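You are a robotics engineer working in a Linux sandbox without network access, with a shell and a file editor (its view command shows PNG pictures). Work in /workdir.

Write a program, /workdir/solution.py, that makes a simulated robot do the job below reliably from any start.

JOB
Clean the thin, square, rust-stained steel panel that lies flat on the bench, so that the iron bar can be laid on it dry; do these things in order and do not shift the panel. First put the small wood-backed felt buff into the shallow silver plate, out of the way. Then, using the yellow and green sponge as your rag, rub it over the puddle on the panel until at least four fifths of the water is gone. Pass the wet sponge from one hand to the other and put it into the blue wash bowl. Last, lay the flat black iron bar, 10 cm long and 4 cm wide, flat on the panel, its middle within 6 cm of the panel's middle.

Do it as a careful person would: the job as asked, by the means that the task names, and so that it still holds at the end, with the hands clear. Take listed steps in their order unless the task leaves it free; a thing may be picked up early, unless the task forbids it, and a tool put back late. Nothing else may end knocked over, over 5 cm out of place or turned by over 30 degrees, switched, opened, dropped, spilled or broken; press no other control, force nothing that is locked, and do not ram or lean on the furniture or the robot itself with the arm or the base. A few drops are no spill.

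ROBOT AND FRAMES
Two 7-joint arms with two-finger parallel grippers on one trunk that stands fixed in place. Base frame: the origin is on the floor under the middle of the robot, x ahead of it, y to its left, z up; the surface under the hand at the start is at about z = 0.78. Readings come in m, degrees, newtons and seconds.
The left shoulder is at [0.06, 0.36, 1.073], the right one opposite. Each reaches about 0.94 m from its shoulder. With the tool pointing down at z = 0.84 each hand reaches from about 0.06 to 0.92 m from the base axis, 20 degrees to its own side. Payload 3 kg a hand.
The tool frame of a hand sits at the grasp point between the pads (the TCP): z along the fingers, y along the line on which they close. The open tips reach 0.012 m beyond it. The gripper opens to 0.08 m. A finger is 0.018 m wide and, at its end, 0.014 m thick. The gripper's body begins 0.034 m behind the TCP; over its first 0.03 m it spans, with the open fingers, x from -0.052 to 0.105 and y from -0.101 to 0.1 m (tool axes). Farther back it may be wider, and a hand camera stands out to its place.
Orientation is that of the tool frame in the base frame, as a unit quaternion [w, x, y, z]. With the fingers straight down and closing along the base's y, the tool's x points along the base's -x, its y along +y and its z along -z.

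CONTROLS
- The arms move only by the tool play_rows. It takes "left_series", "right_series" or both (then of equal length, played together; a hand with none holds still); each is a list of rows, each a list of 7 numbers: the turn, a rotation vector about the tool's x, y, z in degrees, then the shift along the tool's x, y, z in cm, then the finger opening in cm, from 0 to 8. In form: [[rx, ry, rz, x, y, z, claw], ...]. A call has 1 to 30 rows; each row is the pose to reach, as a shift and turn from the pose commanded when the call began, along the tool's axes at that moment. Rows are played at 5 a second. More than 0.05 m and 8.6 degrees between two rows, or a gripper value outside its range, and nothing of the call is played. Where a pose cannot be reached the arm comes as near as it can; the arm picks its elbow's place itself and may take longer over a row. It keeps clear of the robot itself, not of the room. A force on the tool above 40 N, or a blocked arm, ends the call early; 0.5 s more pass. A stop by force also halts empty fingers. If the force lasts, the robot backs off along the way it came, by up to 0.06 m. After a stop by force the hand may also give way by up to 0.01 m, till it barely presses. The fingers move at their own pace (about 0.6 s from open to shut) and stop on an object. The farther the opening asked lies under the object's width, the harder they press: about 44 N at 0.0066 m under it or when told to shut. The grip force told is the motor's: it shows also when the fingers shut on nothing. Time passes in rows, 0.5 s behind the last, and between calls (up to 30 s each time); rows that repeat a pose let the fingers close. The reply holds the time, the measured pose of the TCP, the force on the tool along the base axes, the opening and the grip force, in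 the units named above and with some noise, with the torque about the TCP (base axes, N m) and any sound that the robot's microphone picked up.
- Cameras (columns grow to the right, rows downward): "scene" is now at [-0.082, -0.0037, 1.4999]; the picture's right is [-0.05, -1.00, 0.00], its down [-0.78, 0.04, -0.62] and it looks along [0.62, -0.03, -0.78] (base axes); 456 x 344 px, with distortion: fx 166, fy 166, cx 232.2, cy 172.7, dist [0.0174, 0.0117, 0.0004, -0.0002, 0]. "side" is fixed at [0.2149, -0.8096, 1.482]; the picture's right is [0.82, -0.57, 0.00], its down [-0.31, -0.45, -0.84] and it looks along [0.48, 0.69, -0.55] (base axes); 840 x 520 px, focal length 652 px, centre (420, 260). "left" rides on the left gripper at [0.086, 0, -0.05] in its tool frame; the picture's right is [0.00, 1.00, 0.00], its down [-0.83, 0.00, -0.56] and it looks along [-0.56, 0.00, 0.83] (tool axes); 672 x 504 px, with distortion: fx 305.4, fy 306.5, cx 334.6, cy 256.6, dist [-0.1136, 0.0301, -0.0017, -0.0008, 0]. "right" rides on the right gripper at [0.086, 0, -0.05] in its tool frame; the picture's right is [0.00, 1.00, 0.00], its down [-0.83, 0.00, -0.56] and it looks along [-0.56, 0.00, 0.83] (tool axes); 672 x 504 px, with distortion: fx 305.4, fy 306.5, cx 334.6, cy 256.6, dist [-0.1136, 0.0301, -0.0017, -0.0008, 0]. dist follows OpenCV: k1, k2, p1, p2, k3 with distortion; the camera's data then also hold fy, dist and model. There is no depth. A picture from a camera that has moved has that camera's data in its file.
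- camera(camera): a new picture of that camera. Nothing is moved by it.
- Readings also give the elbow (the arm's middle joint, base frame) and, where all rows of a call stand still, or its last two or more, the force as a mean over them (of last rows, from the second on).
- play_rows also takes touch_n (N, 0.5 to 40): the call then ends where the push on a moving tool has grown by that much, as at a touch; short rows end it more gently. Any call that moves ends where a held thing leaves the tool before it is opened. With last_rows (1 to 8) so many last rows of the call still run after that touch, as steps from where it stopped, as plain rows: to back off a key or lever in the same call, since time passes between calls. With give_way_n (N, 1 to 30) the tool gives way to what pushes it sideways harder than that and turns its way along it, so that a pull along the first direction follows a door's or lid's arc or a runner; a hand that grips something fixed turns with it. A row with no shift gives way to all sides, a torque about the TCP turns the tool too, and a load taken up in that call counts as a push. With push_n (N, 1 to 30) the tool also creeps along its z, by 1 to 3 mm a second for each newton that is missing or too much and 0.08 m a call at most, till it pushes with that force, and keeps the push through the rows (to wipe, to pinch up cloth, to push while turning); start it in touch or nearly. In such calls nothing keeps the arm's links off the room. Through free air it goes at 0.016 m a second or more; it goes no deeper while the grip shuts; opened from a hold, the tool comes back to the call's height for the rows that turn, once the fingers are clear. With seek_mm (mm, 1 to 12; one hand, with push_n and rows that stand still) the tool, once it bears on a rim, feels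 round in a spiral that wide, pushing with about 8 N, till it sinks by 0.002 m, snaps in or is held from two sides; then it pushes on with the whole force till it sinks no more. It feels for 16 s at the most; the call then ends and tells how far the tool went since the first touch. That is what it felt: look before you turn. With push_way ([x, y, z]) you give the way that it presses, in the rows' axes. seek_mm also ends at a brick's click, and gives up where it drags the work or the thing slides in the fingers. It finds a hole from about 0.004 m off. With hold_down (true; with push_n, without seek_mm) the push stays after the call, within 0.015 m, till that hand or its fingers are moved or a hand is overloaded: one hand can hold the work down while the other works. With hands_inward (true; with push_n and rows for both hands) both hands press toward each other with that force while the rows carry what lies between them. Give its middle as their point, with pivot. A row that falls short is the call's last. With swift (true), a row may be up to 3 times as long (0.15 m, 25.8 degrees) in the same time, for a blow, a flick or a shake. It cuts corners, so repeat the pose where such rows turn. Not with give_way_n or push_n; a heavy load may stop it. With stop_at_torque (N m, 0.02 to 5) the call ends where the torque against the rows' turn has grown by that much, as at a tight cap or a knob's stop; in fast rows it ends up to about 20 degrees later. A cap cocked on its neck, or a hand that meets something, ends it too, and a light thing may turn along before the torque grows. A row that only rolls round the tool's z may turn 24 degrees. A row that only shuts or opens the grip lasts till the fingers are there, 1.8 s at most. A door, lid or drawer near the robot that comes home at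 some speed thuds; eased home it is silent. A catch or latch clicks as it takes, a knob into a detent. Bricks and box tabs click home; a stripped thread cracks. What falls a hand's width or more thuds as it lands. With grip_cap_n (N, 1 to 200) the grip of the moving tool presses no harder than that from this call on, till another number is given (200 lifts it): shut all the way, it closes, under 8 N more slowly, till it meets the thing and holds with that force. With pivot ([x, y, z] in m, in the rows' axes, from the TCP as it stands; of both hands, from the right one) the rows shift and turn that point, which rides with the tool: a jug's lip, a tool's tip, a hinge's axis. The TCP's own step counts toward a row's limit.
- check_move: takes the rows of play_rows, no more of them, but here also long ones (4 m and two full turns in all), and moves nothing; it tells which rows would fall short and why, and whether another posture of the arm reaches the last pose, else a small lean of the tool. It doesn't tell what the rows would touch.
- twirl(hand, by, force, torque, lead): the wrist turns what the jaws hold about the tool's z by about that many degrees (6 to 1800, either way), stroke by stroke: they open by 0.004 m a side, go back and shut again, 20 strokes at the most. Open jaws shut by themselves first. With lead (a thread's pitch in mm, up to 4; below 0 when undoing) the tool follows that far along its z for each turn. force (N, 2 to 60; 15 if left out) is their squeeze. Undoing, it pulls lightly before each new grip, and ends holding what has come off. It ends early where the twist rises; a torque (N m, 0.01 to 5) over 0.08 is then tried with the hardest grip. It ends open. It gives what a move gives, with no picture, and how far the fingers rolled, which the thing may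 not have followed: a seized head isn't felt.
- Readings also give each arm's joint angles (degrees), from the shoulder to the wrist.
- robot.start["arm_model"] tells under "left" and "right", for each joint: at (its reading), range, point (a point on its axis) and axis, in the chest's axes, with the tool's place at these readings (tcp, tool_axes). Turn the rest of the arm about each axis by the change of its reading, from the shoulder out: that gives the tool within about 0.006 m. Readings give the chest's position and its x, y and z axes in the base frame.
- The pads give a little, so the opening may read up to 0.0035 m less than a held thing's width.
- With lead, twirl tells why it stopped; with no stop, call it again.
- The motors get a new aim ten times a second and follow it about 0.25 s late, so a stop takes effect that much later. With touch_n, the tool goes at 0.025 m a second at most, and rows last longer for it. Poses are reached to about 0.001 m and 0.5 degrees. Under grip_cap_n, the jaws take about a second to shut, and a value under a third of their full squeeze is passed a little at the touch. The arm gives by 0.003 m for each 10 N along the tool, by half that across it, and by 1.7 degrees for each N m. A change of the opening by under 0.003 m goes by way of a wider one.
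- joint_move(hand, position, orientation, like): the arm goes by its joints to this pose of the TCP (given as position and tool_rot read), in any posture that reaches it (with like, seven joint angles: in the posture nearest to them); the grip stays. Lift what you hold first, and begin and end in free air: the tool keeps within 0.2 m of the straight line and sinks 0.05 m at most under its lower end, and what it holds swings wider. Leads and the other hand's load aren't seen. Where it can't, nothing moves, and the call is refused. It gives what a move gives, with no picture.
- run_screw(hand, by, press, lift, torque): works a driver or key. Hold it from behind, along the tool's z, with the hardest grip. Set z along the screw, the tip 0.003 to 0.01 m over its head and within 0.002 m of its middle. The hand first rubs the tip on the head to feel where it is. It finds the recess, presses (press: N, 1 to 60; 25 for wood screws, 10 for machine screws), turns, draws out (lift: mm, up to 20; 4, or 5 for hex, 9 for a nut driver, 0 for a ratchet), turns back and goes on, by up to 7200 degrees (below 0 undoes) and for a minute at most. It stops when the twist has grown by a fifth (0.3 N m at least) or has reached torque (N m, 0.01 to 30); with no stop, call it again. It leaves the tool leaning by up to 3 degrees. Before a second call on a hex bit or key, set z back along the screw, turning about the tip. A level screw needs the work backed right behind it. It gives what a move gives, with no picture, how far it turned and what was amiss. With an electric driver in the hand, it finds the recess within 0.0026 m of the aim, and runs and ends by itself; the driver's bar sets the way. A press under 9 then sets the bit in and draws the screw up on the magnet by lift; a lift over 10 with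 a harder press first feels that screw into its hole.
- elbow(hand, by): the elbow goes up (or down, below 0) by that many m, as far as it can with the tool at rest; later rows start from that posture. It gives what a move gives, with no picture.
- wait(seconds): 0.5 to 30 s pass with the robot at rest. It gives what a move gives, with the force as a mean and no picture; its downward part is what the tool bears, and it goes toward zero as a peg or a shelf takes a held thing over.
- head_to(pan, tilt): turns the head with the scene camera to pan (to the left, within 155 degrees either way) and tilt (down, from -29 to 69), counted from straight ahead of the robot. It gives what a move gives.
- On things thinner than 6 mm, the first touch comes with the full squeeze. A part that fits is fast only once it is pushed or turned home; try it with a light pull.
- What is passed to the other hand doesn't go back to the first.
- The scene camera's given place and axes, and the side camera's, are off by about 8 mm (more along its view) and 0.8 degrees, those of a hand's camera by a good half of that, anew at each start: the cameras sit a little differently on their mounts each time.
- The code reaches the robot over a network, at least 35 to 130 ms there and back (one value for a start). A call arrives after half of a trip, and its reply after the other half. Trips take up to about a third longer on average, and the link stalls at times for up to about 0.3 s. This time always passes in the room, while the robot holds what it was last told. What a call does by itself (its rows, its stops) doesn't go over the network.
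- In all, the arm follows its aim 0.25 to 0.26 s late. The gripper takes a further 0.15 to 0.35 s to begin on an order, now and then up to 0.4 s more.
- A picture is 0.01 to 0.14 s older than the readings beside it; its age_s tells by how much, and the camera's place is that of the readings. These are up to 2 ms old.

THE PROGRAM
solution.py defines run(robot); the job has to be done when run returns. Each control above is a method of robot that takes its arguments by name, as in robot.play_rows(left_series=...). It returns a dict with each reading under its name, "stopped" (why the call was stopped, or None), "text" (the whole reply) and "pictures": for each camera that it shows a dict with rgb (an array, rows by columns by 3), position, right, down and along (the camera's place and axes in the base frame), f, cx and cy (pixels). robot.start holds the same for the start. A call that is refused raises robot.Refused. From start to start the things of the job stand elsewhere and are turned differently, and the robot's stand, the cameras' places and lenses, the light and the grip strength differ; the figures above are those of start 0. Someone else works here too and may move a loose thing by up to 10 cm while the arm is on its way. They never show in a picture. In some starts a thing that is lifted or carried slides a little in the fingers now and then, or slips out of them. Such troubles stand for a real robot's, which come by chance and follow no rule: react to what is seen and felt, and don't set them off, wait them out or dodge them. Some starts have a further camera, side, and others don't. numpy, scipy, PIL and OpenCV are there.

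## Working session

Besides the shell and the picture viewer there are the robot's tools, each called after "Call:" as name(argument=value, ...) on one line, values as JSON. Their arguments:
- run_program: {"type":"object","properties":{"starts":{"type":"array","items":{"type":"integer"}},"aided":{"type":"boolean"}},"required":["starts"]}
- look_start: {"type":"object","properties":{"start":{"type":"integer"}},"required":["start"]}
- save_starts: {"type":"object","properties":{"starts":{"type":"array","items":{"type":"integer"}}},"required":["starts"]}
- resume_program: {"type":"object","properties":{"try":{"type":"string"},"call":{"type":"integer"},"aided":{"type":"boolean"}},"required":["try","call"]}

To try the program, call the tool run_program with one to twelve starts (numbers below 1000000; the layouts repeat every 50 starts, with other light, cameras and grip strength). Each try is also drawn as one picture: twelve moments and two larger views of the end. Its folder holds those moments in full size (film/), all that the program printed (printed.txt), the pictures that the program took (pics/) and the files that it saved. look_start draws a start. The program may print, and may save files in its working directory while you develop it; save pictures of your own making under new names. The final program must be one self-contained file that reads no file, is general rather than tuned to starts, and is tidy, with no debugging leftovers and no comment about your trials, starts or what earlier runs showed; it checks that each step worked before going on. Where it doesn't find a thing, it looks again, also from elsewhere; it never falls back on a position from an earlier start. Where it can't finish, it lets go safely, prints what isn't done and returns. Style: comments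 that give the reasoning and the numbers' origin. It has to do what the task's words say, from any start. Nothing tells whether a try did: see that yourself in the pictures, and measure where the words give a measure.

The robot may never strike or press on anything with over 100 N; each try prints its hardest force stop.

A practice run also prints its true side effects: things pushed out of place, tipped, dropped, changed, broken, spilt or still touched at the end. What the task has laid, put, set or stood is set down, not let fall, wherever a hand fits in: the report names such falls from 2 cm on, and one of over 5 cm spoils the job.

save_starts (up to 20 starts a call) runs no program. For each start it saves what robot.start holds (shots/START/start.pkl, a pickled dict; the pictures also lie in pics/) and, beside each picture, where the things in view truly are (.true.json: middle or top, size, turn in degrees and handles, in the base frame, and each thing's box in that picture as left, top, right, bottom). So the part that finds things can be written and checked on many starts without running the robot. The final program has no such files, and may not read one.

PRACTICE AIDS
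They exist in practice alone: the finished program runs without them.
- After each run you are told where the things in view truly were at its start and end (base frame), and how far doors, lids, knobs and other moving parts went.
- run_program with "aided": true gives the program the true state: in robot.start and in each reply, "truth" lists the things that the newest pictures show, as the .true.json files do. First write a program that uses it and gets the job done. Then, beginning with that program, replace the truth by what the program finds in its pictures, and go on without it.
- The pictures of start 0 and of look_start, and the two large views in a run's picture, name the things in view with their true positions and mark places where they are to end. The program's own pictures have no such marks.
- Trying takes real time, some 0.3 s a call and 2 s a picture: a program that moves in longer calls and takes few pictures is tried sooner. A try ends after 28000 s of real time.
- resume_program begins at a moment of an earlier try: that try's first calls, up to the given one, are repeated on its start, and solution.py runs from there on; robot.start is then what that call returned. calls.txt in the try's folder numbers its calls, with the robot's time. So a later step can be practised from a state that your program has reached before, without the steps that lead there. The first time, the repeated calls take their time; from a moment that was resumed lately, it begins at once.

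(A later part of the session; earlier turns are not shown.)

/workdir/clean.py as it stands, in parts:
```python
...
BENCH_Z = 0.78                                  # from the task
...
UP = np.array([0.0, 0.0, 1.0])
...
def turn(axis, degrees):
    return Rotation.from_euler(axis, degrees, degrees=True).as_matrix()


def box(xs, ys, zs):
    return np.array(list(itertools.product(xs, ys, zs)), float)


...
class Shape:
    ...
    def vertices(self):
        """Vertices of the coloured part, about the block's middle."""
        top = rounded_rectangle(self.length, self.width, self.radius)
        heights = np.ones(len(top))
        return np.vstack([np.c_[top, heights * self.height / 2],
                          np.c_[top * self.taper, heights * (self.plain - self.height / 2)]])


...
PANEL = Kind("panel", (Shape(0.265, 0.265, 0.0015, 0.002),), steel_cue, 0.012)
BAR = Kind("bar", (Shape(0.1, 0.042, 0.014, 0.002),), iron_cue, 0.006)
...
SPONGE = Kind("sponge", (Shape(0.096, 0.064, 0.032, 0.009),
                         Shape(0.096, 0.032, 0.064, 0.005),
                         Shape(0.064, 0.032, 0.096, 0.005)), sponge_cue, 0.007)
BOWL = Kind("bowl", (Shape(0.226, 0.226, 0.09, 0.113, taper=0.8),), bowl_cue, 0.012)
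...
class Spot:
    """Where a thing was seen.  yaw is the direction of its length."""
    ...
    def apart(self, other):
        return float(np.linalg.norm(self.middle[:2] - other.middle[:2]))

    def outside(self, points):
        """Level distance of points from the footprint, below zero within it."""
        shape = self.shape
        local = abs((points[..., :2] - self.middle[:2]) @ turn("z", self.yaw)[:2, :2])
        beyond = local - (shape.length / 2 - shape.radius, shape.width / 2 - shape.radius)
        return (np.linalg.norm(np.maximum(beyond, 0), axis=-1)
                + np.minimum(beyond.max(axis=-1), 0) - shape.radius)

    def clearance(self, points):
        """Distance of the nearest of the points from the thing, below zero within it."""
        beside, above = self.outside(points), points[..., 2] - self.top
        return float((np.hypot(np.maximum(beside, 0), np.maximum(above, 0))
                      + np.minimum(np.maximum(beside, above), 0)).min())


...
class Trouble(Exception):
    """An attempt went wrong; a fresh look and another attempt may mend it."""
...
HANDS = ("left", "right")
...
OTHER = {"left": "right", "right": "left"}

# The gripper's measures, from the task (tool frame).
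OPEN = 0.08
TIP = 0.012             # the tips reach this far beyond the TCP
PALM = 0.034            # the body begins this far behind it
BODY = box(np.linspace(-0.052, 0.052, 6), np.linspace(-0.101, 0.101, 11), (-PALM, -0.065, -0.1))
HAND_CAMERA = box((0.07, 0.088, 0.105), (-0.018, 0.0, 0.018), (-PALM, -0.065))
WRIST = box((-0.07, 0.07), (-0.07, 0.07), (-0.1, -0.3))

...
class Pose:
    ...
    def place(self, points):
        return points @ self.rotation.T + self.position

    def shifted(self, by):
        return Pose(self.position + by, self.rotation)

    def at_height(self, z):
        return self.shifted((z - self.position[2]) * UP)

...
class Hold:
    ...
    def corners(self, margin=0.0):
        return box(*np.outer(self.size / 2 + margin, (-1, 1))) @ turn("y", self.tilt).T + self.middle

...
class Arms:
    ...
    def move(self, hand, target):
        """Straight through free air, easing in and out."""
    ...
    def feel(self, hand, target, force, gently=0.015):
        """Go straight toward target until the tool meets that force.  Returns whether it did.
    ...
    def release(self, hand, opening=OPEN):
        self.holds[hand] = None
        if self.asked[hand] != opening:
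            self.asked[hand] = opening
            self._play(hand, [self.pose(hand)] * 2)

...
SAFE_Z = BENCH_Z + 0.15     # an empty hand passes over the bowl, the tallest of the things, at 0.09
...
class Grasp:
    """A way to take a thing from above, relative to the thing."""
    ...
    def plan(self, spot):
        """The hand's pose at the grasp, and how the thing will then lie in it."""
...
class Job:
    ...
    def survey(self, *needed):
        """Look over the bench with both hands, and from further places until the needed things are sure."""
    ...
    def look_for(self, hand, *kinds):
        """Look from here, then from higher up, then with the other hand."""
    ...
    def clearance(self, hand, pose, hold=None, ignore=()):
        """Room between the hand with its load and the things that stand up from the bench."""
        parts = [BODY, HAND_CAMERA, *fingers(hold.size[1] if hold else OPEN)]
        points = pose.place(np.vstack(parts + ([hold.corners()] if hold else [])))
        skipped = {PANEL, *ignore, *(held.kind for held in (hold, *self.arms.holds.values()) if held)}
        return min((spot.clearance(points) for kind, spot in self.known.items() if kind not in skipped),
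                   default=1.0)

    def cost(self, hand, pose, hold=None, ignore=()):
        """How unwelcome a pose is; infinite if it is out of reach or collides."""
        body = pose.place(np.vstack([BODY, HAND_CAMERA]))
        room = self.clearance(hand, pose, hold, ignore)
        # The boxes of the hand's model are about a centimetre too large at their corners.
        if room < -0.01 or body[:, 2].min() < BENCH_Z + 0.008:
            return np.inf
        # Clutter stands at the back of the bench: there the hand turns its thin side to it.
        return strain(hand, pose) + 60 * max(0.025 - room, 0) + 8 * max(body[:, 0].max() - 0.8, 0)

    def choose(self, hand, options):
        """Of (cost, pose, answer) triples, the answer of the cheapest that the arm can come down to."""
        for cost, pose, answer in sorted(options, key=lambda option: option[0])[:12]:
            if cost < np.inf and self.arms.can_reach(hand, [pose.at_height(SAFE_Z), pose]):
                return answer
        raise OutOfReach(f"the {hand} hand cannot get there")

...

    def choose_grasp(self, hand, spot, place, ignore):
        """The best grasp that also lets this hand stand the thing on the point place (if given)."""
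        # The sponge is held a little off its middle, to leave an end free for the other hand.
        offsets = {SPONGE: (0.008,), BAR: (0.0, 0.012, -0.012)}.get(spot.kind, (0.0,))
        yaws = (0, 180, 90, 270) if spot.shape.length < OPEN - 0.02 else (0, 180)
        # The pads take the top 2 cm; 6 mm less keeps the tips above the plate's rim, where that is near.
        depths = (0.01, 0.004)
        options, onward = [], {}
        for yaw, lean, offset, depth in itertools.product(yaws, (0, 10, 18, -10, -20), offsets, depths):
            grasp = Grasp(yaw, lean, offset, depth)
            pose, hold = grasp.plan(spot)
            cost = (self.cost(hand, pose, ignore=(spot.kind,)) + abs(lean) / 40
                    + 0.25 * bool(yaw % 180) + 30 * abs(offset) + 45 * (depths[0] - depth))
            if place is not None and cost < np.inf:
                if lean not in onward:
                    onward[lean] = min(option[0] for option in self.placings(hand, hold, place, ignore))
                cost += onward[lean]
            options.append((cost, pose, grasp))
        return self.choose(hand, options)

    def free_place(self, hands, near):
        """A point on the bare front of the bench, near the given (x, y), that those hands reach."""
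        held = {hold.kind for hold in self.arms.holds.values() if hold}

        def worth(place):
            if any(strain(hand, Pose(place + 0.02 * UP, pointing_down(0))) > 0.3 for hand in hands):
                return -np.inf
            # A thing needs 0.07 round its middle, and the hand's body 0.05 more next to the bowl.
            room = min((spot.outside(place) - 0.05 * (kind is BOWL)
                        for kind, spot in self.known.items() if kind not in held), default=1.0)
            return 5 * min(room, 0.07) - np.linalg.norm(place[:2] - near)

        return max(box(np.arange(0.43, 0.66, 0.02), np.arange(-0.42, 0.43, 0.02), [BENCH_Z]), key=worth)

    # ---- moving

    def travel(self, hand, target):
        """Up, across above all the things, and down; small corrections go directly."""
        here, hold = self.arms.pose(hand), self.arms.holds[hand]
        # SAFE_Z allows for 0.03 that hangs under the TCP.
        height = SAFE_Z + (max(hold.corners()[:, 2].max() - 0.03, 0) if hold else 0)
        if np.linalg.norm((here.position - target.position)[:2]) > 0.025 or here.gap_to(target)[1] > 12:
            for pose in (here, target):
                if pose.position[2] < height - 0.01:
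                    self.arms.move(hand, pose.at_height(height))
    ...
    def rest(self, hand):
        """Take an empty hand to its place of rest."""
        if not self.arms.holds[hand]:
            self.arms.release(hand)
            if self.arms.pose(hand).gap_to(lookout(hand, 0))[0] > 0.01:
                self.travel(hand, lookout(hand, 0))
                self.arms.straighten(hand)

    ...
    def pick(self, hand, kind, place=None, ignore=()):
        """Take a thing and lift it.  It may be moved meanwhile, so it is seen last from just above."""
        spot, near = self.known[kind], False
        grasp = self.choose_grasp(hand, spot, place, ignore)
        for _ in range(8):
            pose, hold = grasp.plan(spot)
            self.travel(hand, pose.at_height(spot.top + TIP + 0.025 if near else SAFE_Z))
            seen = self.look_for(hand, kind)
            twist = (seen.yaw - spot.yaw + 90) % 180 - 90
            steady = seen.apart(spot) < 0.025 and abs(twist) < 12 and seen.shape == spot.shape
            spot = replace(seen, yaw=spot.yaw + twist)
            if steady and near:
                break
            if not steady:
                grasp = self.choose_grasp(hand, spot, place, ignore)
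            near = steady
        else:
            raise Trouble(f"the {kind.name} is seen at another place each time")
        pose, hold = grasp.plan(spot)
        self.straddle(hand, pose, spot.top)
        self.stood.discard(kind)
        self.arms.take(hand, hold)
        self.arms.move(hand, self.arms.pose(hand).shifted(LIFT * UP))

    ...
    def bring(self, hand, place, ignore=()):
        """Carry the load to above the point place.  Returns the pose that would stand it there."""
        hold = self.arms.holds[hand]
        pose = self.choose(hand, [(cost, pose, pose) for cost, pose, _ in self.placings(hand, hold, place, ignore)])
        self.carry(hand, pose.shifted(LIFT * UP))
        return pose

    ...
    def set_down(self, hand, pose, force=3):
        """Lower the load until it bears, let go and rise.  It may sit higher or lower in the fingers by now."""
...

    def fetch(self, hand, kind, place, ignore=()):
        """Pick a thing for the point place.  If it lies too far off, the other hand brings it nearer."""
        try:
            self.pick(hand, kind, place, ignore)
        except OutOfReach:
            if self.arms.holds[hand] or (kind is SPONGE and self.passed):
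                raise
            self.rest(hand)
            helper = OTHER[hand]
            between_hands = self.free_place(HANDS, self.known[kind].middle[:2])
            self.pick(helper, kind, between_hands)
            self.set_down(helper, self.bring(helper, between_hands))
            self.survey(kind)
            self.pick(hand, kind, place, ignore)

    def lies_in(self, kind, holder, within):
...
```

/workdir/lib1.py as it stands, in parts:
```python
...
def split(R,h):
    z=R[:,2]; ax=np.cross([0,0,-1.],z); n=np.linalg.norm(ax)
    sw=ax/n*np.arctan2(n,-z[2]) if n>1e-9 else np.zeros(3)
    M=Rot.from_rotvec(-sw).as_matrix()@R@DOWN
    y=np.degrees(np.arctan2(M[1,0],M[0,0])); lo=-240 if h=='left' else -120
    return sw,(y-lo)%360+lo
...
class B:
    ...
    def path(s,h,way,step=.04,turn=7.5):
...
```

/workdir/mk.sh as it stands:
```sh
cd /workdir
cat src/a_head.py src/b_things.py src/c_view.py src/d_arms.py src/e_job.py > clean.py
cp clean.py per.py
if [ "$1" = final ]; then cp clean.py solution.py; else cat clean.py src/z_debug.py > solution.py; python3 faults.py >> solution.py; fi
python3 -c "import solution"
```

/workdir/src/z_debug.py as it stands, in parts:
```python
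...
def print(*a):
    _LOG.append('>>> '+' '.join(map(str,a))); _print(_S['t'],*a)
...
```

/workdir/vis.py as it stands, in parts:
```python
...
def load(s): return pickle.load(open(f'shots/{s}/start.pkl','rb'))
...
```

```bash
cd /workdir && echo 10; head -60 runs/007_start10/log.txt | cut -c1-230; grep -h JOINT runs/007*/log.txt
```

```text
10
2.7 left n10 [] [0.3787, 0.3007, 1.1999] F[-0.4, 0.2, -0.9] w0.0799 g0.1 j[12, -43, -1, 138, -1, 84, 11] e[-0.09, 0.39, 1.36]  
5.1 right n9 [] [0.3804, -0.3011, 1.1999] F[0.8, -0.6, 0.6] w0.0801 g0.2 j[10, -42, 0, 138, 0, 84, 10] e[-0.09, -0.39, 1.36]  
   see#0 left panel [ 0.614 -0.002  0.781] yaw -1 sc 0.90 sh0 steel d 0.64 ERR [-6. -2.]
   see#0 left buff [ 0.698 -0.075  0.797] yaw 89 sc 0.99 sh0 wood d 0.71 ERR [-2. -5.]
   see#0 left plate [0.619 0.389 0.788] yaw 0 sc 1.00 sh0 silver d 0.57 ERR [-8. -1.]
   see#0 left sponge [0.383 0.377 0.796] yaw 180 sc 0.99 sh0 sponge d 0.47 ERR [-5.  1.]
   see#0 left bar [ 0.491 -0.205  0.787] yaw 108 sc 1.00 sh0 iron d 0.71 ERR [-6. -1.]
   see#1 right panel [ 0.618 -0.011  0.781] yaw 0 sc 0.91 sh0 steel d 0.64 ERR [ -2. -11.]
   see#1 right buff [ 0.7   -0.078  0.797] yaw 87 sc 0.97 sh0 wood d 0.65 ERR [ 0. -8.]
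   see#1 right plate [0.621 0.36  0.788] yaw 0 sc 0.76 sh0 silver d 0.87 ERR [ -6. -30.]
   see#1 right bowl [ 0.646 -0.428  0.825] yaw 0 sc 0.93 sh0 bowl d 0.56 ERR [2. 1.]
   see#1 right sponge none
   see#1 right bar [ 0.498 -0.211  0.787] yaw 109 sc 1.00 sh0 iron d 0.51 ERR [ 1. -7.]
   check every row is in reach
14.2 left n22 [] [0.7012, -0.0785, 0.9301] F[-0.1, -0.1, -0.2] w0.0799 g0.0 j[29, 53, 10, 59, -8, 69, -55] e[0.32, 0.2, 1.2]  
   see#2 left bowl [ 0.646 -0.429  0.825] yaw 0 sc 0.73 sh0 bowl d 0.47 ERR [2. 0.]
   see#2 left buff [ 0.701 -0.064  0.797] yaw 91 sc 1.00 sh0 wood d 0.20 ERR [1. 6.]
16.5 left n5 [] [0.6991, -0.0629, 0.8505] F[-0.1, -0.3, 0.3] w0.0799 g0.1 j[28, 56, 9, 65, -8, 60, -53] e[0.33, 0.21, 1.19]  
   see#3 left buff [ 0.7   -0.064  0.797] yaw 91 sc 1.00 sh0 wood d 0.14 ERR [0. 6.]
18.3 left n3 [] [0.701, -0.0648, 0.8383] F[0.3, 0.0, -0.2] w0.0799 g0.1 j[28, 58, 9, 64, -9, 59, -52] e[0.33, 0.2, 1.17]  
20.9 left n10 [('touch_n', 3)] [0.7013, -0.0647, 0.8032] F[0.5, 0.5, 0.0] w0.0799 g0.0 j[28, 61, 8, 63, -9, 56, -52] e[0.34, 0.2, 1.15]  
23.2 left n3 [] [0.7014, -0.0647, 0.8035] F[0.3, 0.4, 0.8] w0.0335 g25.9 j[28, 61, 8, 63, -9, 56, -52] e[0.33, 0.2, 1.15]  
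24.8 left n5 [] [0.7022, -0.0666, 0.8483] F[0.7, -0.1, -1.4] w0.0335 g26.1 j[28, 57, 9, 63, -9, 60, -52] e[0.33, 0.2, 1.18]  
   check every row is in reach
29.3 left n24 [] [0.6307, 0.3128, 0.8508] F[-0.2, 0.6, 0.4] w0.0 g20.1 j[9, 24, -4, 122, 2, 34, -37] e[0.26, 0.33, 1.33] stopped in row 19 (left hand): the held thing left the tool; the commanded pose is now the measured one 
>>> trouble: the buff is not in the left hand
30.9 left n2 [] [0.6312, 0.3114, 0.8511] F[0.1, 0.1, 0.8] w0.0796 g0.0 j[9, 24, -4, 122, 3, 34, -37] e[0.26, 0.33, 1.33]  
32.6 left n5 [] [0.6312, 0.3116, 0.9305] F[-0.2, -0.2, -0.1] w0.0796 g0.1 j[9, 15, -4, 122, 1, 44, -36] e[0.22, 0.34, 1.36]  
36.2 left n15 [] [0.3799, 0.3004, 1.1997] F[0.2, -0.5, -0.6] w0.0796 g0.0 j[7, -43, 3, 138, 1, 84, 9] e[-0.09, 0.38, 1.36]  
   see#4 left panel [ 0.614 -0.002  0.781] yaw -1 sc 0.98 sh0 steel d 0.64 ERR [-6. -2.]
   see#4 left buff [0.625 0.231 0.797] yaw 123 sc 0.98 sh0 wood d 0.57 ERR [-6. -1.]
   see#4 left plate [0.621 0.389 0.788] yaw 0 sc 1.00 sh0 silver d 0.57 ERR [-6. -1.]
   see#4 left sponge [0.383 0.377 0.796] yaw 0 sc 0.99 sh0 sponge d 0.47 ERR [-5.  1.]
   see#4 left bar [ 0.491 -0.206  0.787] yaw 108 sc 1.00 sh0 iron d 0.71 ERR [-6. -2.]
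   see#5 right panel [ 0.618 -0.011  0.781] yaw 0 sc 0.98 sh0 steel d 0.64 ERR [ -2. -11.]
   see#5 right buff [0.628 0.214 0.797] yaw 123 sc 0.93 sh0 wood d 0.76 ERR [ -3. -18.]
   see#5 right plate [0.618 0.364 0.788] yaw 0 sc 0.76 sh0 silver d 0.87 ERR [ -9. -26.]
   see#5 right bowl [ 0.646 -0.43   0.825] yaw 0 sc 0.92 sh0 bowl d 0.57 ERR [ 2. -1.]
   see#5 right sponge none
   see#5 right bar [ 0.499 -0.211  0.787] yaw 106 sc 1.00 sh0 iron d 0.51 ERR [ 2. -7.]
   check every row is in reach
43.9 left n15 [] [0.6238, 0.2299, 0.9291] F[-0.3, -0.1, -0.9] w0.0796 g0.0 j[13, 16, 0, 120, 0, 44, -45] e[0.22, 0.32, 1.35]  
   see#6 left buff [0.628 0.239 0.797] yaw 125 sc 0.99 sh0 wood d 0.20 ERR [-3.  7.]
46.0 left n5 [] [0.6283, 0.2371, 0.8512] F[0.2, -0.2, -1.3] w0.0796 g0.0 j[13, 24, -1, 121, 0, 35, -43] e[0.26, 0.31, 1.33]  
   see#7 left buff [0.629 0.238 0.797] yaw 124 sc 1.00 sh0 wood d 0.14 ERR [-2.  6.]
47.8 left n3 [] [0.6282, 0.2374, 0.8382] F[0.3, -0.4, -0.2] w0.0796 g0.1 j[13, 26, 0, 120, 0, 34, -44] e[0.27, 0.32, 1.32]  
50.4 left n10 [('touch_n', 3)] [0.6294, 0.2387, 0.8032] F[0.5, 0.5, -0.5] w0.0796 g0.0 j[12, 31, 0, 120, 0, 30, -44] e[0.29, 0.31, 1.3]  
52.3 left n3 [] [0.6295, 0.2387, 0.8034] F[0.6, -0.2, 0.3] w0.0337 g26.2 j[12, 31, 0, 120, 0, 30, -44] e[0.29, 0.31, 1.3]  
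53.9 left n5 [] [0.6287, 0.2389, 0.8488] F[-0.4, 0.7, -0.4] w0.0337 g26.0 j[12, 25, 0, 121, 0, 34, -44] e[0.26, 0.32, 1.33]  
   check every row is in reach
56.7 left n10 [] [0.6212, 0.3874, 0.8517] F[0.3, -0.2, 0.3] w0.0337 g25.7 j[6, 22, -9, 125, 6, 33, -37] e[0.25, 0.35, 1.34]  
   see#8 left plate [0.621 0.394 0.788] yaw 0 sc 0.87 sh0 silver d 0.14 ERR [-6.  4.]
58.3 left n3 [] [0.6198, 0.3949, 0.8418] F[-0.1, 0.0, -0.1] w0.0337 g26.3 j[6, 24, -9, 125, 6, 32, -38] e[0.26, 0.35, 1.33]  
61.1 left n16 [('touch_n', 3)] [0.6212, 0.3939, 0.8088] F[0.1, 0.2, 1.1] w0.0337 g26.0 j[5, 28, -8, 124, 8, 29, -39] e[0.28, 0.35, 1.32] stopped in row 11 (left hand): the force on the tool changed by as much as was asked; the com
62.4 left n2 [] [0.62, 0.3938, 0.8086] F[-0.3, 0.0, 0.3] w0.0587 g0.1 j[5, 28, -8, 124, 8, 29, -39] e[0.28, 0.35, 1.32]  
64.4 left n7 [] [0.6192, 0.3954, 0.9308] F[-0.7, -0.7, 0.2] w0.0587 g0.1 j[6, 13, -10, 124, 3, 43, -36] e[0.21, 0.36, 1.36]  
65.8 left n2 [] [0.6193, 0.3954, 0.9308] F[-0.4, 0.3, -0.2] w0.0792 g0.0 j[6, 13, -10, 124, 3, 43, -36] e[0.21, 0.36, 1.36]  
   see#9 left plate [0.621 0.394 0.788] yaw 0 sc 1.00 sh0 silver d 0.21 ERR [-6.  4.]
   see#9 left buff [0.623 0.393 0.797] yaw 332 sc 1.00 sh0 wood d 0.21 ERR [-3.  3.]
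>>> done: put the buff into the plate
261.4 JOINT right [0.3802, -0.3012, 1.1991] j[16, -42, -4, 138, -3, 85, 13] None
```

View /workdir/runs/007_start8/film.png

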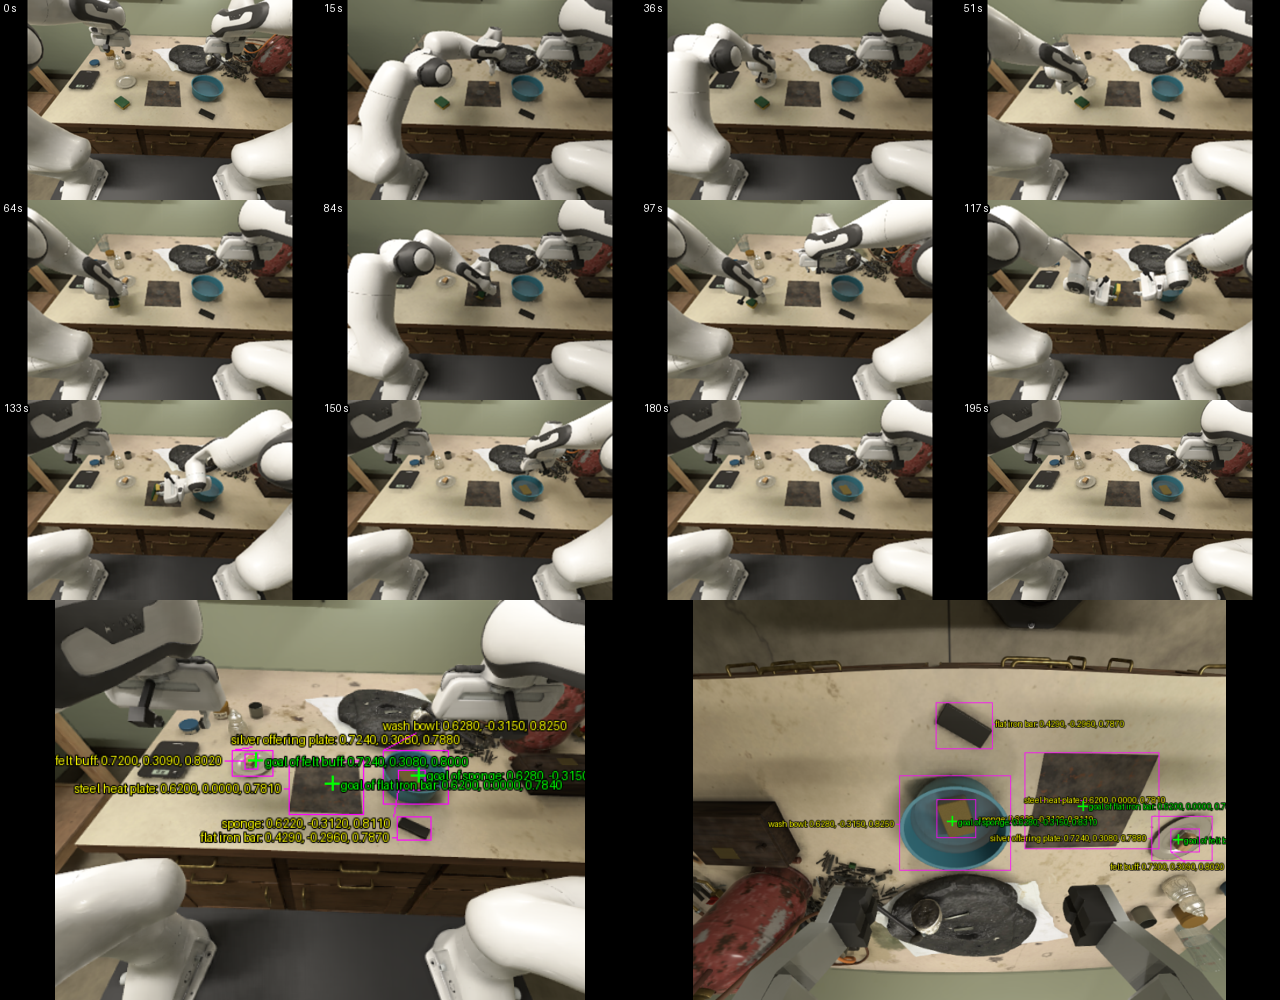

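```bash
cd /workdir && grep -n "inhand" -B6 runs/007_start8/log.txt | cut -c1-200; ls runs/007_start8/pics | head -40; ls runs/007_start8/film; cat pick.py
```

```text
72->>> water on the panel: 0.0 of 23.2 cm2
73->>> done: wipe up the puddle
74-103.3 left n7 [] [0.4769, 0.3167, 0.9401] F[1.1, -0.6, -0.5] w0.0432 g5.8 j[-15, -10, 22, 151, 6, 39, -29] e[0.09, 0.33, 1.4]  
75-107.1 left n16 [] [0.4692, 0.1838, 0.9404] F[-0.2, -0.1, 0.0] w0.0432 g6.5 j[-6, -5, 20, 149, 63, 46, -6] e[0.11, 0.34, 1.39]  
76-111.1 left n17 [] [0.4606, 0.0508, 0.9401] F[-0.2, -0.1, -0.9] w0.0432 g6.1 j[-7, 12, 26, 143, 100, 66, 26] e[0.2, 0.34, 1.37]  
77-116.9 right n26 [] [0.4602, -0.0678, 0.9965] F[0.1, 0.5, -1.1] w0.0799 g0.1 j[17, 1, 0, 146, 97, 70, 34] e[0.14, -0.34, 1.39]  
78:   inhand nominal [8. 0. 6.] 0 fit [ 6.  0. 10.] 0 true [ 7. -0.  7.]
000_left.json
000_left.png
000_right.json
000_right.png
000_scene.json
000_scene.png
000_side.json
000_side.png
004_left.json
004_left.png
005_right.json
005_right.png
009_left.json
009_left.png
011_left.json
011_left.png
020_left.json
020_left.png
027_left.json
027_left.png
030_left.json
030_left.png
031_right.json
031_right.png
035_left.json
035_left.png
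037_left.json
037_left.png
047_right.json
047_right.png
063_right.json
063_right.png
071_left.json
071_left.png
073_right.json
073_right.png
084_right.json
084_right.png
091_right.json
091_right.png
00_0s.png
01_15s.png
02_36s.png
03_51s.png
04_64s.png
05_84s.png
06_97s.png
07_117s.png
08_133s.png
09_150s.png
10_180s.png
11_195s.png
import sys,glob,pickle
from vis import *
def pics(run): return sorted(f[:-4] for f in glob.glob(f'runs/{run}/pics/*.png') if '/000_' not in f)
def rec(run): return pickle.load(open(f'runs/{run}/rec.pkl','rb'))
if __name__=='__main__':
    sc=float(sys.argv[1]); ims=[]
    for a in sys.argv[2:]:
        run,ns=a.split(':')
        for n in ns.split(','):
            f=pics(run)[int(n)]; im=cv2.imread(f+'.png')[...,::-1]
            im=cv2.resize(im,(int(672*sc),int(672*sc*im.shape[0]/im.shape[1])),interpolation=cv2.INTER_AREA).copy()
            cv2.putText(im,f'{run} #{n}',(3,14),0,.5,(255,0,0),1); ims.append(im)
    montage(ims,int(2020/(672*sc)),'/tmp/a.png')
```

```bash
cd /workdir && python3 -c "
from PIL import Image
a=[Image.open('runs/007_start8/'+f).convert('RGB') for f in ('pics/063_right.png','pics/071_left.png','pics/000_side.png','film/07_117s.png')]
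print([i.size for i in a])
W=Image.new('RGB',(1700,1100))
for i,im in enumerate(a): W.paste(im,((i%2)*850,(i//2)*540))
W.save('/tmp/a.png')"
```

```text
[(672, 504), (672, 504), (840, 520), (640, 400)]
```

View /tmp/a.png

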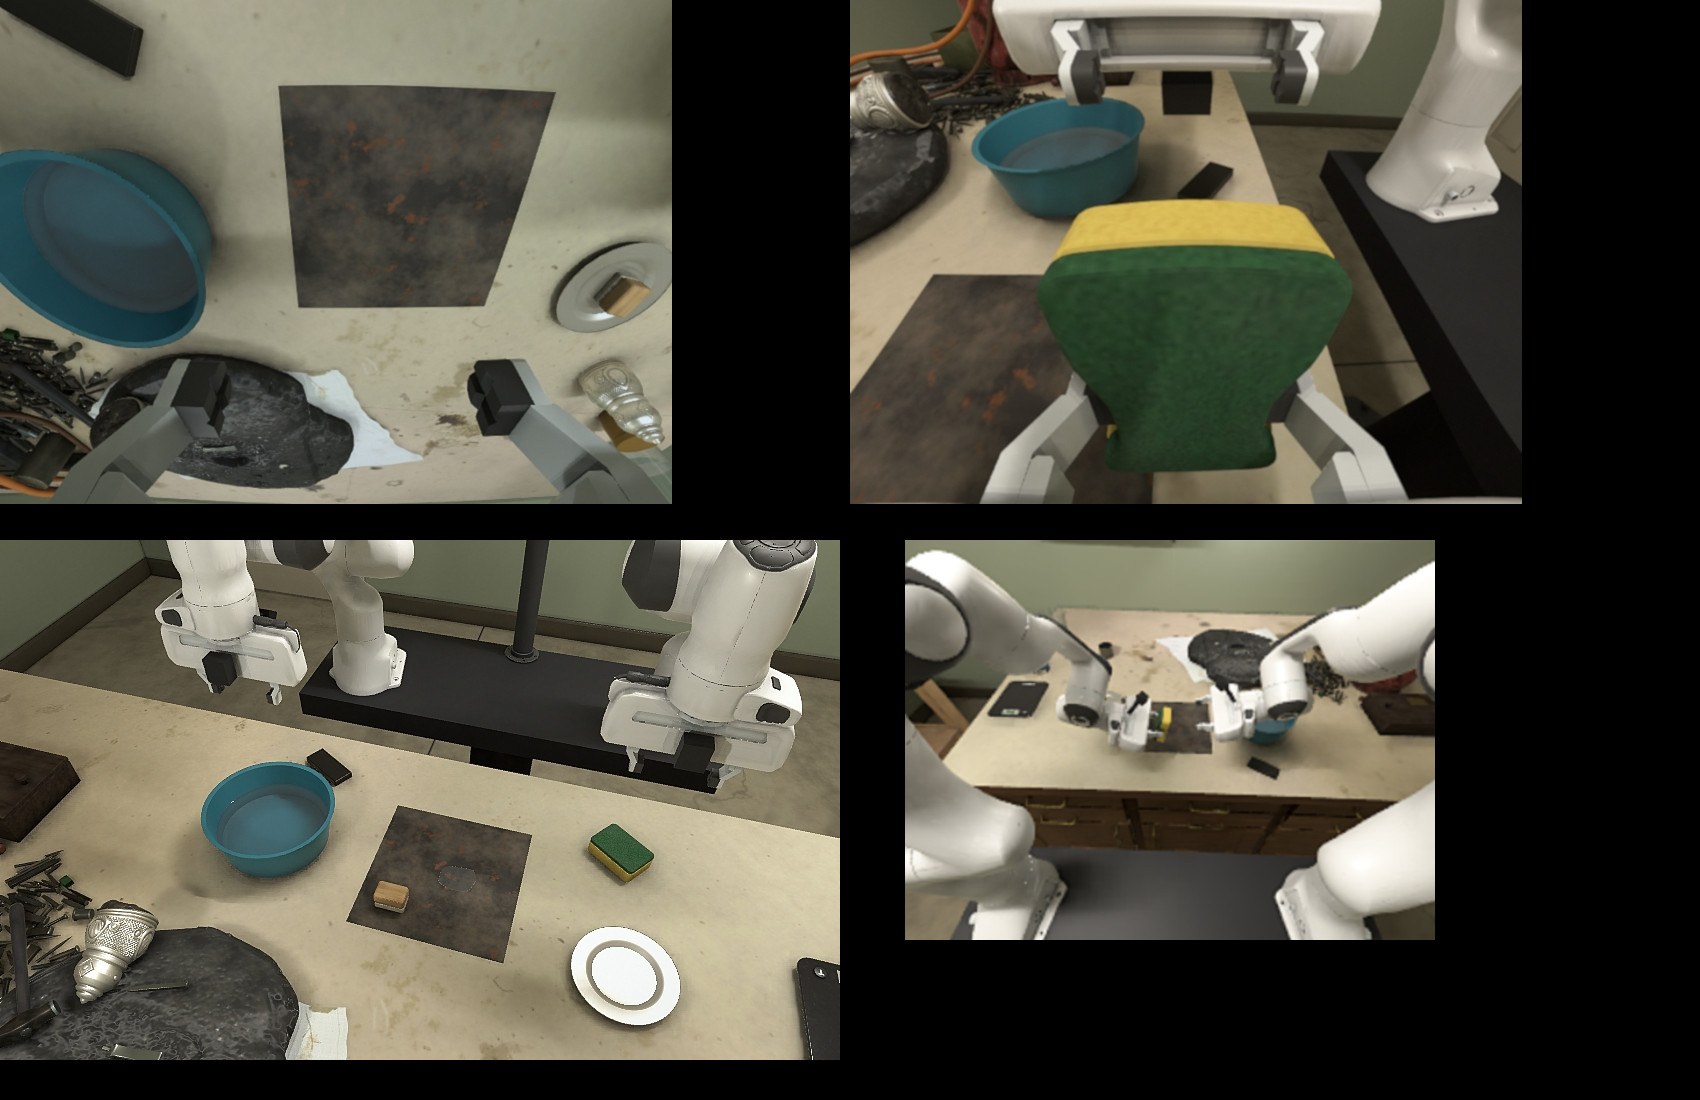

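```bash
cd /workdir && python3 - <<'E'
import re
p='src/d_arms.py'; s=open(p).read()
s=s.replace('''# The gripper's measures, from the task (tool frame).
''','''# The gripper's measures, from the task (tool frame).  Its body is a slab with a narrow box on its back.
''')
s=s.replace('''BODY = box(np.linspace(-0.052, 0.052, 6), np.linspace(-0.101, 0.101, 11), (-PALM, -0.065, -0.1))
HAND_CAMERA = box((0.07, 0.088, 0.105), (-0.018, 0.0, 0.018), (-PALM, -0.065))
''','''BODY = np.vstack([box((-0.032, 0.0, 0.032), np.linspace(-0.101, 0.101, 11), (-PALM, -0.065, -0.1)),
                  box((-0.052, 0.052), (-0.025, 0.0, 0.025), (-PALM, -0.065, -0.1))])
HAND_CAMERA = box((0.07, 0.088, 0.105), (-0.018, 0.0, 0.018), (-PALM, -0.065))
''')
open(p,'w').write(s)
p='src/e_job.py'; s=open(p).read()
s=s.replace('''        return min((spot.clearance(points) for kind, spot in self.known.items() if kind not in skipped),
                   default=1.0)
''','''        # The bowl, which could spill, is given a wider berth by twice the cameras' error.
        return min((spot.clearance(points) - 0.012 * (kind is BOWL)
                    for kind, spot in self.known.items() if kind not in skipped), default=1.0)
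''')
s=s.replace('''        # The boxes of the hand's model are about a centimetre too large at their corners.
        if room < -0.01 or''','''        # Things count as solid up to their tops, which overstates the plate; hence some overlap passes.
        if room < -0.006 or''')
s=s.replace('''    def choose_grasp(self, hand, spot, place, ignore):
        """The best grasp that also lets this hand stand the thing on the point place (if given)."""
''','''    def grasps(self, hand, spot, place=None, ignore=()):
        """(cost, pose, Grasp) for each way to take a thing, and then to stand it on the point place."""
''')
s=s.replace('''            options.append((cost, pose, grasp))
        return self.choose(hand, options)
''','''            options.append((cost, pose, grasp))
        return options

    def rakings(self, hand, spot):
        """(cost, pose, (pose, shift)) for each straight push after which the thing can be grasped."""
        shape, options = spot.shape, []
        others = [other for other in self.known.values() if other.outside(spot.middle) > 0]
        for quarter in range(4):
            heading = turn("z", spot.yaw + 90 * quarter)[:, 0]
            # The shut fingers reach 0.014 from the TCP and come down 0.01 behind the thing.
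            behind = (shape.length, shape.width)[quarter % 2] / 2 + 0.024
            for distance in np.arange(0.02, 0.13, 0.02):
                moved = replace(spot, middle=spot.middle + distance * heading)
                outline = shape.vertices() @ turn("z", spot.yaw).T + moved.middle
                # It has to stay on the bench's bare front, and clear of the other things.
                if (not min(0.36, spot.middle[0]) <= moved.middle[0] <= max(0.7, spot.middle[0])
                        or any(other.outside(outline).min() < 0.005 for other in others)):
                    break
                onward = min(option[0] for option in self.grasps(hand, moved)) + 5 * distance
                shift = (distance + 0.012) * heading
                for yaw, lean in itertools.product(range(0, 360, 90), (0, 10, -10)):
                    pose = Grasp(yaw, lean, 0.0, 0.02).plan(spot)[0].shifted(-behind * heading)
                    cost = max(self.cost(hand, pose.shifted(share * shift), ignore=(spot.kind,))
                               for share in (0, 0.5, 1))
                    options.append((cost + abs(lean) / 40 + onward, pose, (pose, shift)))
        return options
''')
s=s.replace("grasp = self.choose_grasp(hand, spot, place, ignore)","grasp = self.choose(hand, self.grasps(hand, spot, place, ignore))")
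s=s.replace('''    def fetch(self, hand, kind, place, ignore=()):
        """Pick a thing for the point place.  If it lies too far off, the other hand brings it nearer."""
        try:
            self.pick(hand, kind, place, ignore)
        except OutOfReach:
            if self.arms.holds[hand] or (kind is SPONGE and self.passed):
                raise
            self.rest(hand)
            helper = OTHER[hand]
            between_hands = self.free_place(HANDS, self.known[kind].middle[:2])
            self.pick(helper, kind, between_hands)
            self.set_down(helper, self.bring(helper, between_hands))
            self.survey(kind)
            self.pick(hand, kind, place, ignore)
''','''    def rake(self, hand, kind):
        """Push a thing away from the bowl with shut fingers, to make room for the gripper's body."""
        for _ in range(4):
            spot = self.known[kind]
            pose, shift = self.choose(hand, self.rakings(hand, spot))
            self.travel(hand, pose.at_height(SAFE_Z))
            seen = self.look_for(hand, kind)
            if seen.apart(spot) < 0.006:
                break
        else:
            raise Trouble(f"the {kind.name} is seen at another place each time")
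        self.arms.release(hand, 0.0)
        if self.arms.feel(hand, pose.shifted(0.002 * UP), 3, gently=0.015):
            raise Trouble(f"there is no room for the fingers behind the {kind.name}")
        # The bar, the heaviest thing, weighs 4.5 N: three times that means that it has met something.
        self.arms.feel(hand, pose.shifted(shift + 0.002 * UP), 14, gently=0.0)
        self.arms.move(hand, self.arms.pose(hand).at_height(SAFE_Z))

    def fetch(self, hand, kind, place, ignore=()):
        """Pick a thing for the point place, after moving it to where this hand can take it if need be."""
        try:
            self.pick(hand, kind, place, ignore)
        except OutOfReach:
            self.rest(hand)
            spot = self.known[kind]
            if BOWL in self.known and self.known[BOWL].outside(spot.middle) < 0.12:     # the body's half width
                self.rake(hand, kind)
            elif kind is SPONGE and self.passed:
                raise
            else:
                helper, between_hands = OTHER[hand], self.free_place(HANDS, spot.middle[:2])
                self.pick(helper, kind, between_hands)
                self.set_down(helper, self.bring(helper, between_hands))
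            self.survey(kind)
            self.pick(hand, kind, place, ignore)
''')
open(p,'w').write(s)
E
echo '{}' > faults.txt; sh mk.sh; cat runs/007_start8/calls.txt | tail -22
cat > /tmp/t.py <<'E'
import sys; sys.path.insert(0,'/workdir')
from clean import *
import time
class R: start={'right_position':[.38,-.3,1.2],'right_tool_rot':[0,0,1,0],'left_position':[.38,.3,1.2],'left_tool_rot':[0,0,1,0]}
j=Job(R())
def S(k,x,y,yaw): return Spot(k,k.shapes[0],np.array([x,y,BENCH_Z+k.shapes[0].height/2]),yaw)
j.known[PANEL]=S(PANEL,.62,0,0); j.known[BOWL]=S(BOWL,.628,-.315,0)
for d in (0.16,0.18,0.2,0.22):
  for ang in (180,215,270):
    out=[]
    for yaw in range(0,180,30):
        x,y=.628+d*np.cos(np.radians(ang)),-.315+d*np.sin(np.radians(ang))
        j.known[BAR]=b=S(BAR,x,y,yaw+ang)
        g=min(j.grasps('right',b,j.known[PANEL].middle),key=lambda o:o[0])
        if g[0]<np.inf: out.append(f'g{g[0]:.2f}')
        else:
            t=time.time(); r=j.rakings('right',b)
            r=min(r,key=lambda o:o[0]) if r else (np.inf,0,(0,np.zeros(3)))
            out.append(f'R{r[0]:.2f}{r[2][1][:2].round(2)}')
    print(d,ang,*out)
print(time.time()-t)
E
python3 /tmp/t.py
```

```text
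62 132.5 s play_rows
63 132.6 s check_move
64 139.0 s play_rows
65 139.1 s camera
66 141.1 s play_rows
67 145.9 s play_rows
68 147.3 s play_rows
69 149.4 s play_rows
70 149.6 s camera
71 154.0 s play_rows
72 154.1 s camera
73 157.6 s camera
74 161.0 s camera
75 165.4 s camera
76 168.5 s camera
77 172.6 s camera
78 175.8 s camera
79 180.0 s camera
80 183.2 s camera
81 187.0 s camera
82 190.8 s camera
83 195.0 s camera
0.16 180 g1.87 g2.39 Rinf[-0.02 -0.03] Rinf[-0.   -0.03] Rinf[ 0.02 -0.03] g2.45
0.16 215 g1.90 g2.51 Rinf[ 0.   -0.03] Rinf[ 0.02 -0.03] Rinf[ 0.03 -0.01] g2.38
0.16 270 g2.11 g2.78 Rinf[ 0.03 -0.02] Rinf[ 0.03 -0.  ] Rinf[0.03 0.02] g2.50
0.18 180 g0.85 g1.19 Rinf[-0.02 -0.03] R3.38[0.   0.13] Rinf[ 0.02 -0.03] g1.26
0.18 215 g0.88 g1.32 Rinf[ 0.   -0.03] R3.39[ 0.08 -0.11] Rinf[ 0.03 -0.01] g1.18
0.18 270 g1.08 g1.59 Rinf[ 0.03 -0.02] R3.57[-0.13  0.  ] Rinf[0.03 0.02] g1.31
0.2 180 g0.16 g0.40 R2.13[-0.05 -0.08] R1.63[0.   0.13] R2.19[-0.05  0.08] g0.45
0.2 215 g0.19 g0.51 R2.12[ 0.01 -0.09] R1.64[ 0.08 -0.11] R2.12[-0.08  0.04] g0.40
0.2 270 g0.38 g0.79 R2.10[ 0.08 -0.05] R1.77[-0.13  0.  ] R2.42[-0.08 -0.05] g0.51
0.22 180 g0.04 g0.04 g1.82 g2.25 g1.88 g0.09
0.22 215 g0.07 g0.15 g1.81 g1.97 g1.72 g0.04
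0.22 270 g0.27 g0.44 g1.69 g1.90 g1.75 g0.15
3.3868396282196045
```

```bash
cd /workdir && python3 - <<'E'
p='src/e_job.py'; s=open(p).read()
s=s.replace('''        # The bowl, which could spill, is given a wider berth by twice the cameras' error.
        return min((spot.clearance(points) - 0.012 * (kind is BOWL)''','''        # The bowl, which could spill, is given a wider berth by twice the cameras' error.
        return min((spot.clearance(points) - 0.015 * (kind is BOWL)''')
s=s.replace("itertools.product(range(0, 360, 90), (0, 10, -10))","itertools.product(range(0, 360, 30), (0, 12, -12))")
s=s.replace('''            # The shut fingers reach 0.014 from the TCP and come down 0.01 behind the thing.''','''            # The shut fingers reach 0.016 from the TCP at most and come down 8 mm behind the thing.''')
open(p,'w').write(s)
E
sh mk.sh; python3 /tmp/t.py; python3 - <<'E'
import glob,json,numpy as np
for d in sorted(glob.glob('/workdir/shots/*'),key=lambda s:int(s.split('/')[-1])):
    T={}
    for f in glob.glob(d+'/**/*.true.json',recursive=True):
        j=json.load(open(f)); j=j if isinstance(j,list) else j.get('things',j)
        for t in j: T[t['name']]=t
    if 'wash bowl' in T and 'flat iron bar' in T:
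        a,b=(np.array(T[n]['centre']) for n in ('wash bowl','flat iron bar'))
        print(d.split('/')[-1], round(float(np.linalg.norm((a-b)[:2])),3), b[:2], end=' | ')
E
```

```text
0.16 180 g2.05 g2.57 Rinf[-0.02 -0.03] Rinf[-0.   -0.03] Rinf[ 0.02 -0.03] g2.63
0.16 215 g2.08 g2.69 Rinf[ 0.   -0.03] Rinf[ 0.02 -0.03] Rinf[ 0.03 -0.01] g2.56
0.16 270 g2.29 g2.96 Rinf[ 0.03 -0.02] Rinf[ 0.03 -0.  ] Rinf[0.03 0.02] g2.68
0.18 180 g0.86 g1.37 Rinf[-0.02 -0.03] R3.70[0.   0.13] Rinf[ 0.02 -0.03] g1.44
0.18 215 g0.89 g1.50 Rinf[ 0.   -0.03] R3.71[ 0.08 -0.11] Rinf[ 0.03 -0.01] g1.36
0.18 270 g1.10 g1.77 Rinf[ 0.03 -0.02] R3.89[-0.13  0.  ] Rinf[0.03 0.02] g1.49
0.2 180 g0.29 g0.41 R2.28[-0.05 -0.08] R1.95[0.   0.13] R2.33[-0.05  0.08] g0.46
0.2 215 g0.32 g0.51 R2.26[ 0.01 -0.09] R1.96[ 0.08 -0.11] R2.26[-0.08  0.04] g0.40
0.2 270 g0.53 g0.80 R2.24[ 0.08 -0.05] R2.13[-0.13  0.  ] R2.58[-0.08 -0.05] g0.51
0.22 180 g0.04 g0.04 g2.00 R0.99[0.   0.13] g2.06 g0.09
0.22 215 g0.07 g0.15 g1.99 R0.99[ 0.08 -0.11] g1.90 g0.04
0.22 270 g0.27 g0.44 g1.87 R1.15[-0.13  0.  ] g1.93 g0.15
1.5395140647888184
0 0.49 [ 0.363 -0.044] | 1 0.206 [ 0.444 -0.458] | 2 0.292 [ 0.398 -0.284] | 3 0.495 [ 0.361 -0.094] | 4 0.255 [ 0.404 -0.257] | 5 0.238 [ 0.344 -0.334] | 6 0.243 [ 0.401 -0.441] | 7 0.207 [ 0.545 -0.136] | 8 0.2 [ 0.429 -0.296] | 9 0.266 [ 0.56  -0.243] | 10 0.269 [ 0.497 -0.204] | 11 0.423 [0.404 0.004] | 12 0.219 [ 0.374 -0.279] | 13 0.213 [ 0.484 -0.294] | 14 0.313 [ 0.442 -0.219] | 15 0.287 [ 0.402 -0.282] | 16 0.259 [ 0.65  -0.252] | 17 0.212 [ 0.444 -0.396] | 18 0.304 [ 0.454 -0.404] | 19 0.295 [ 0.445 -0.166] | 
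```

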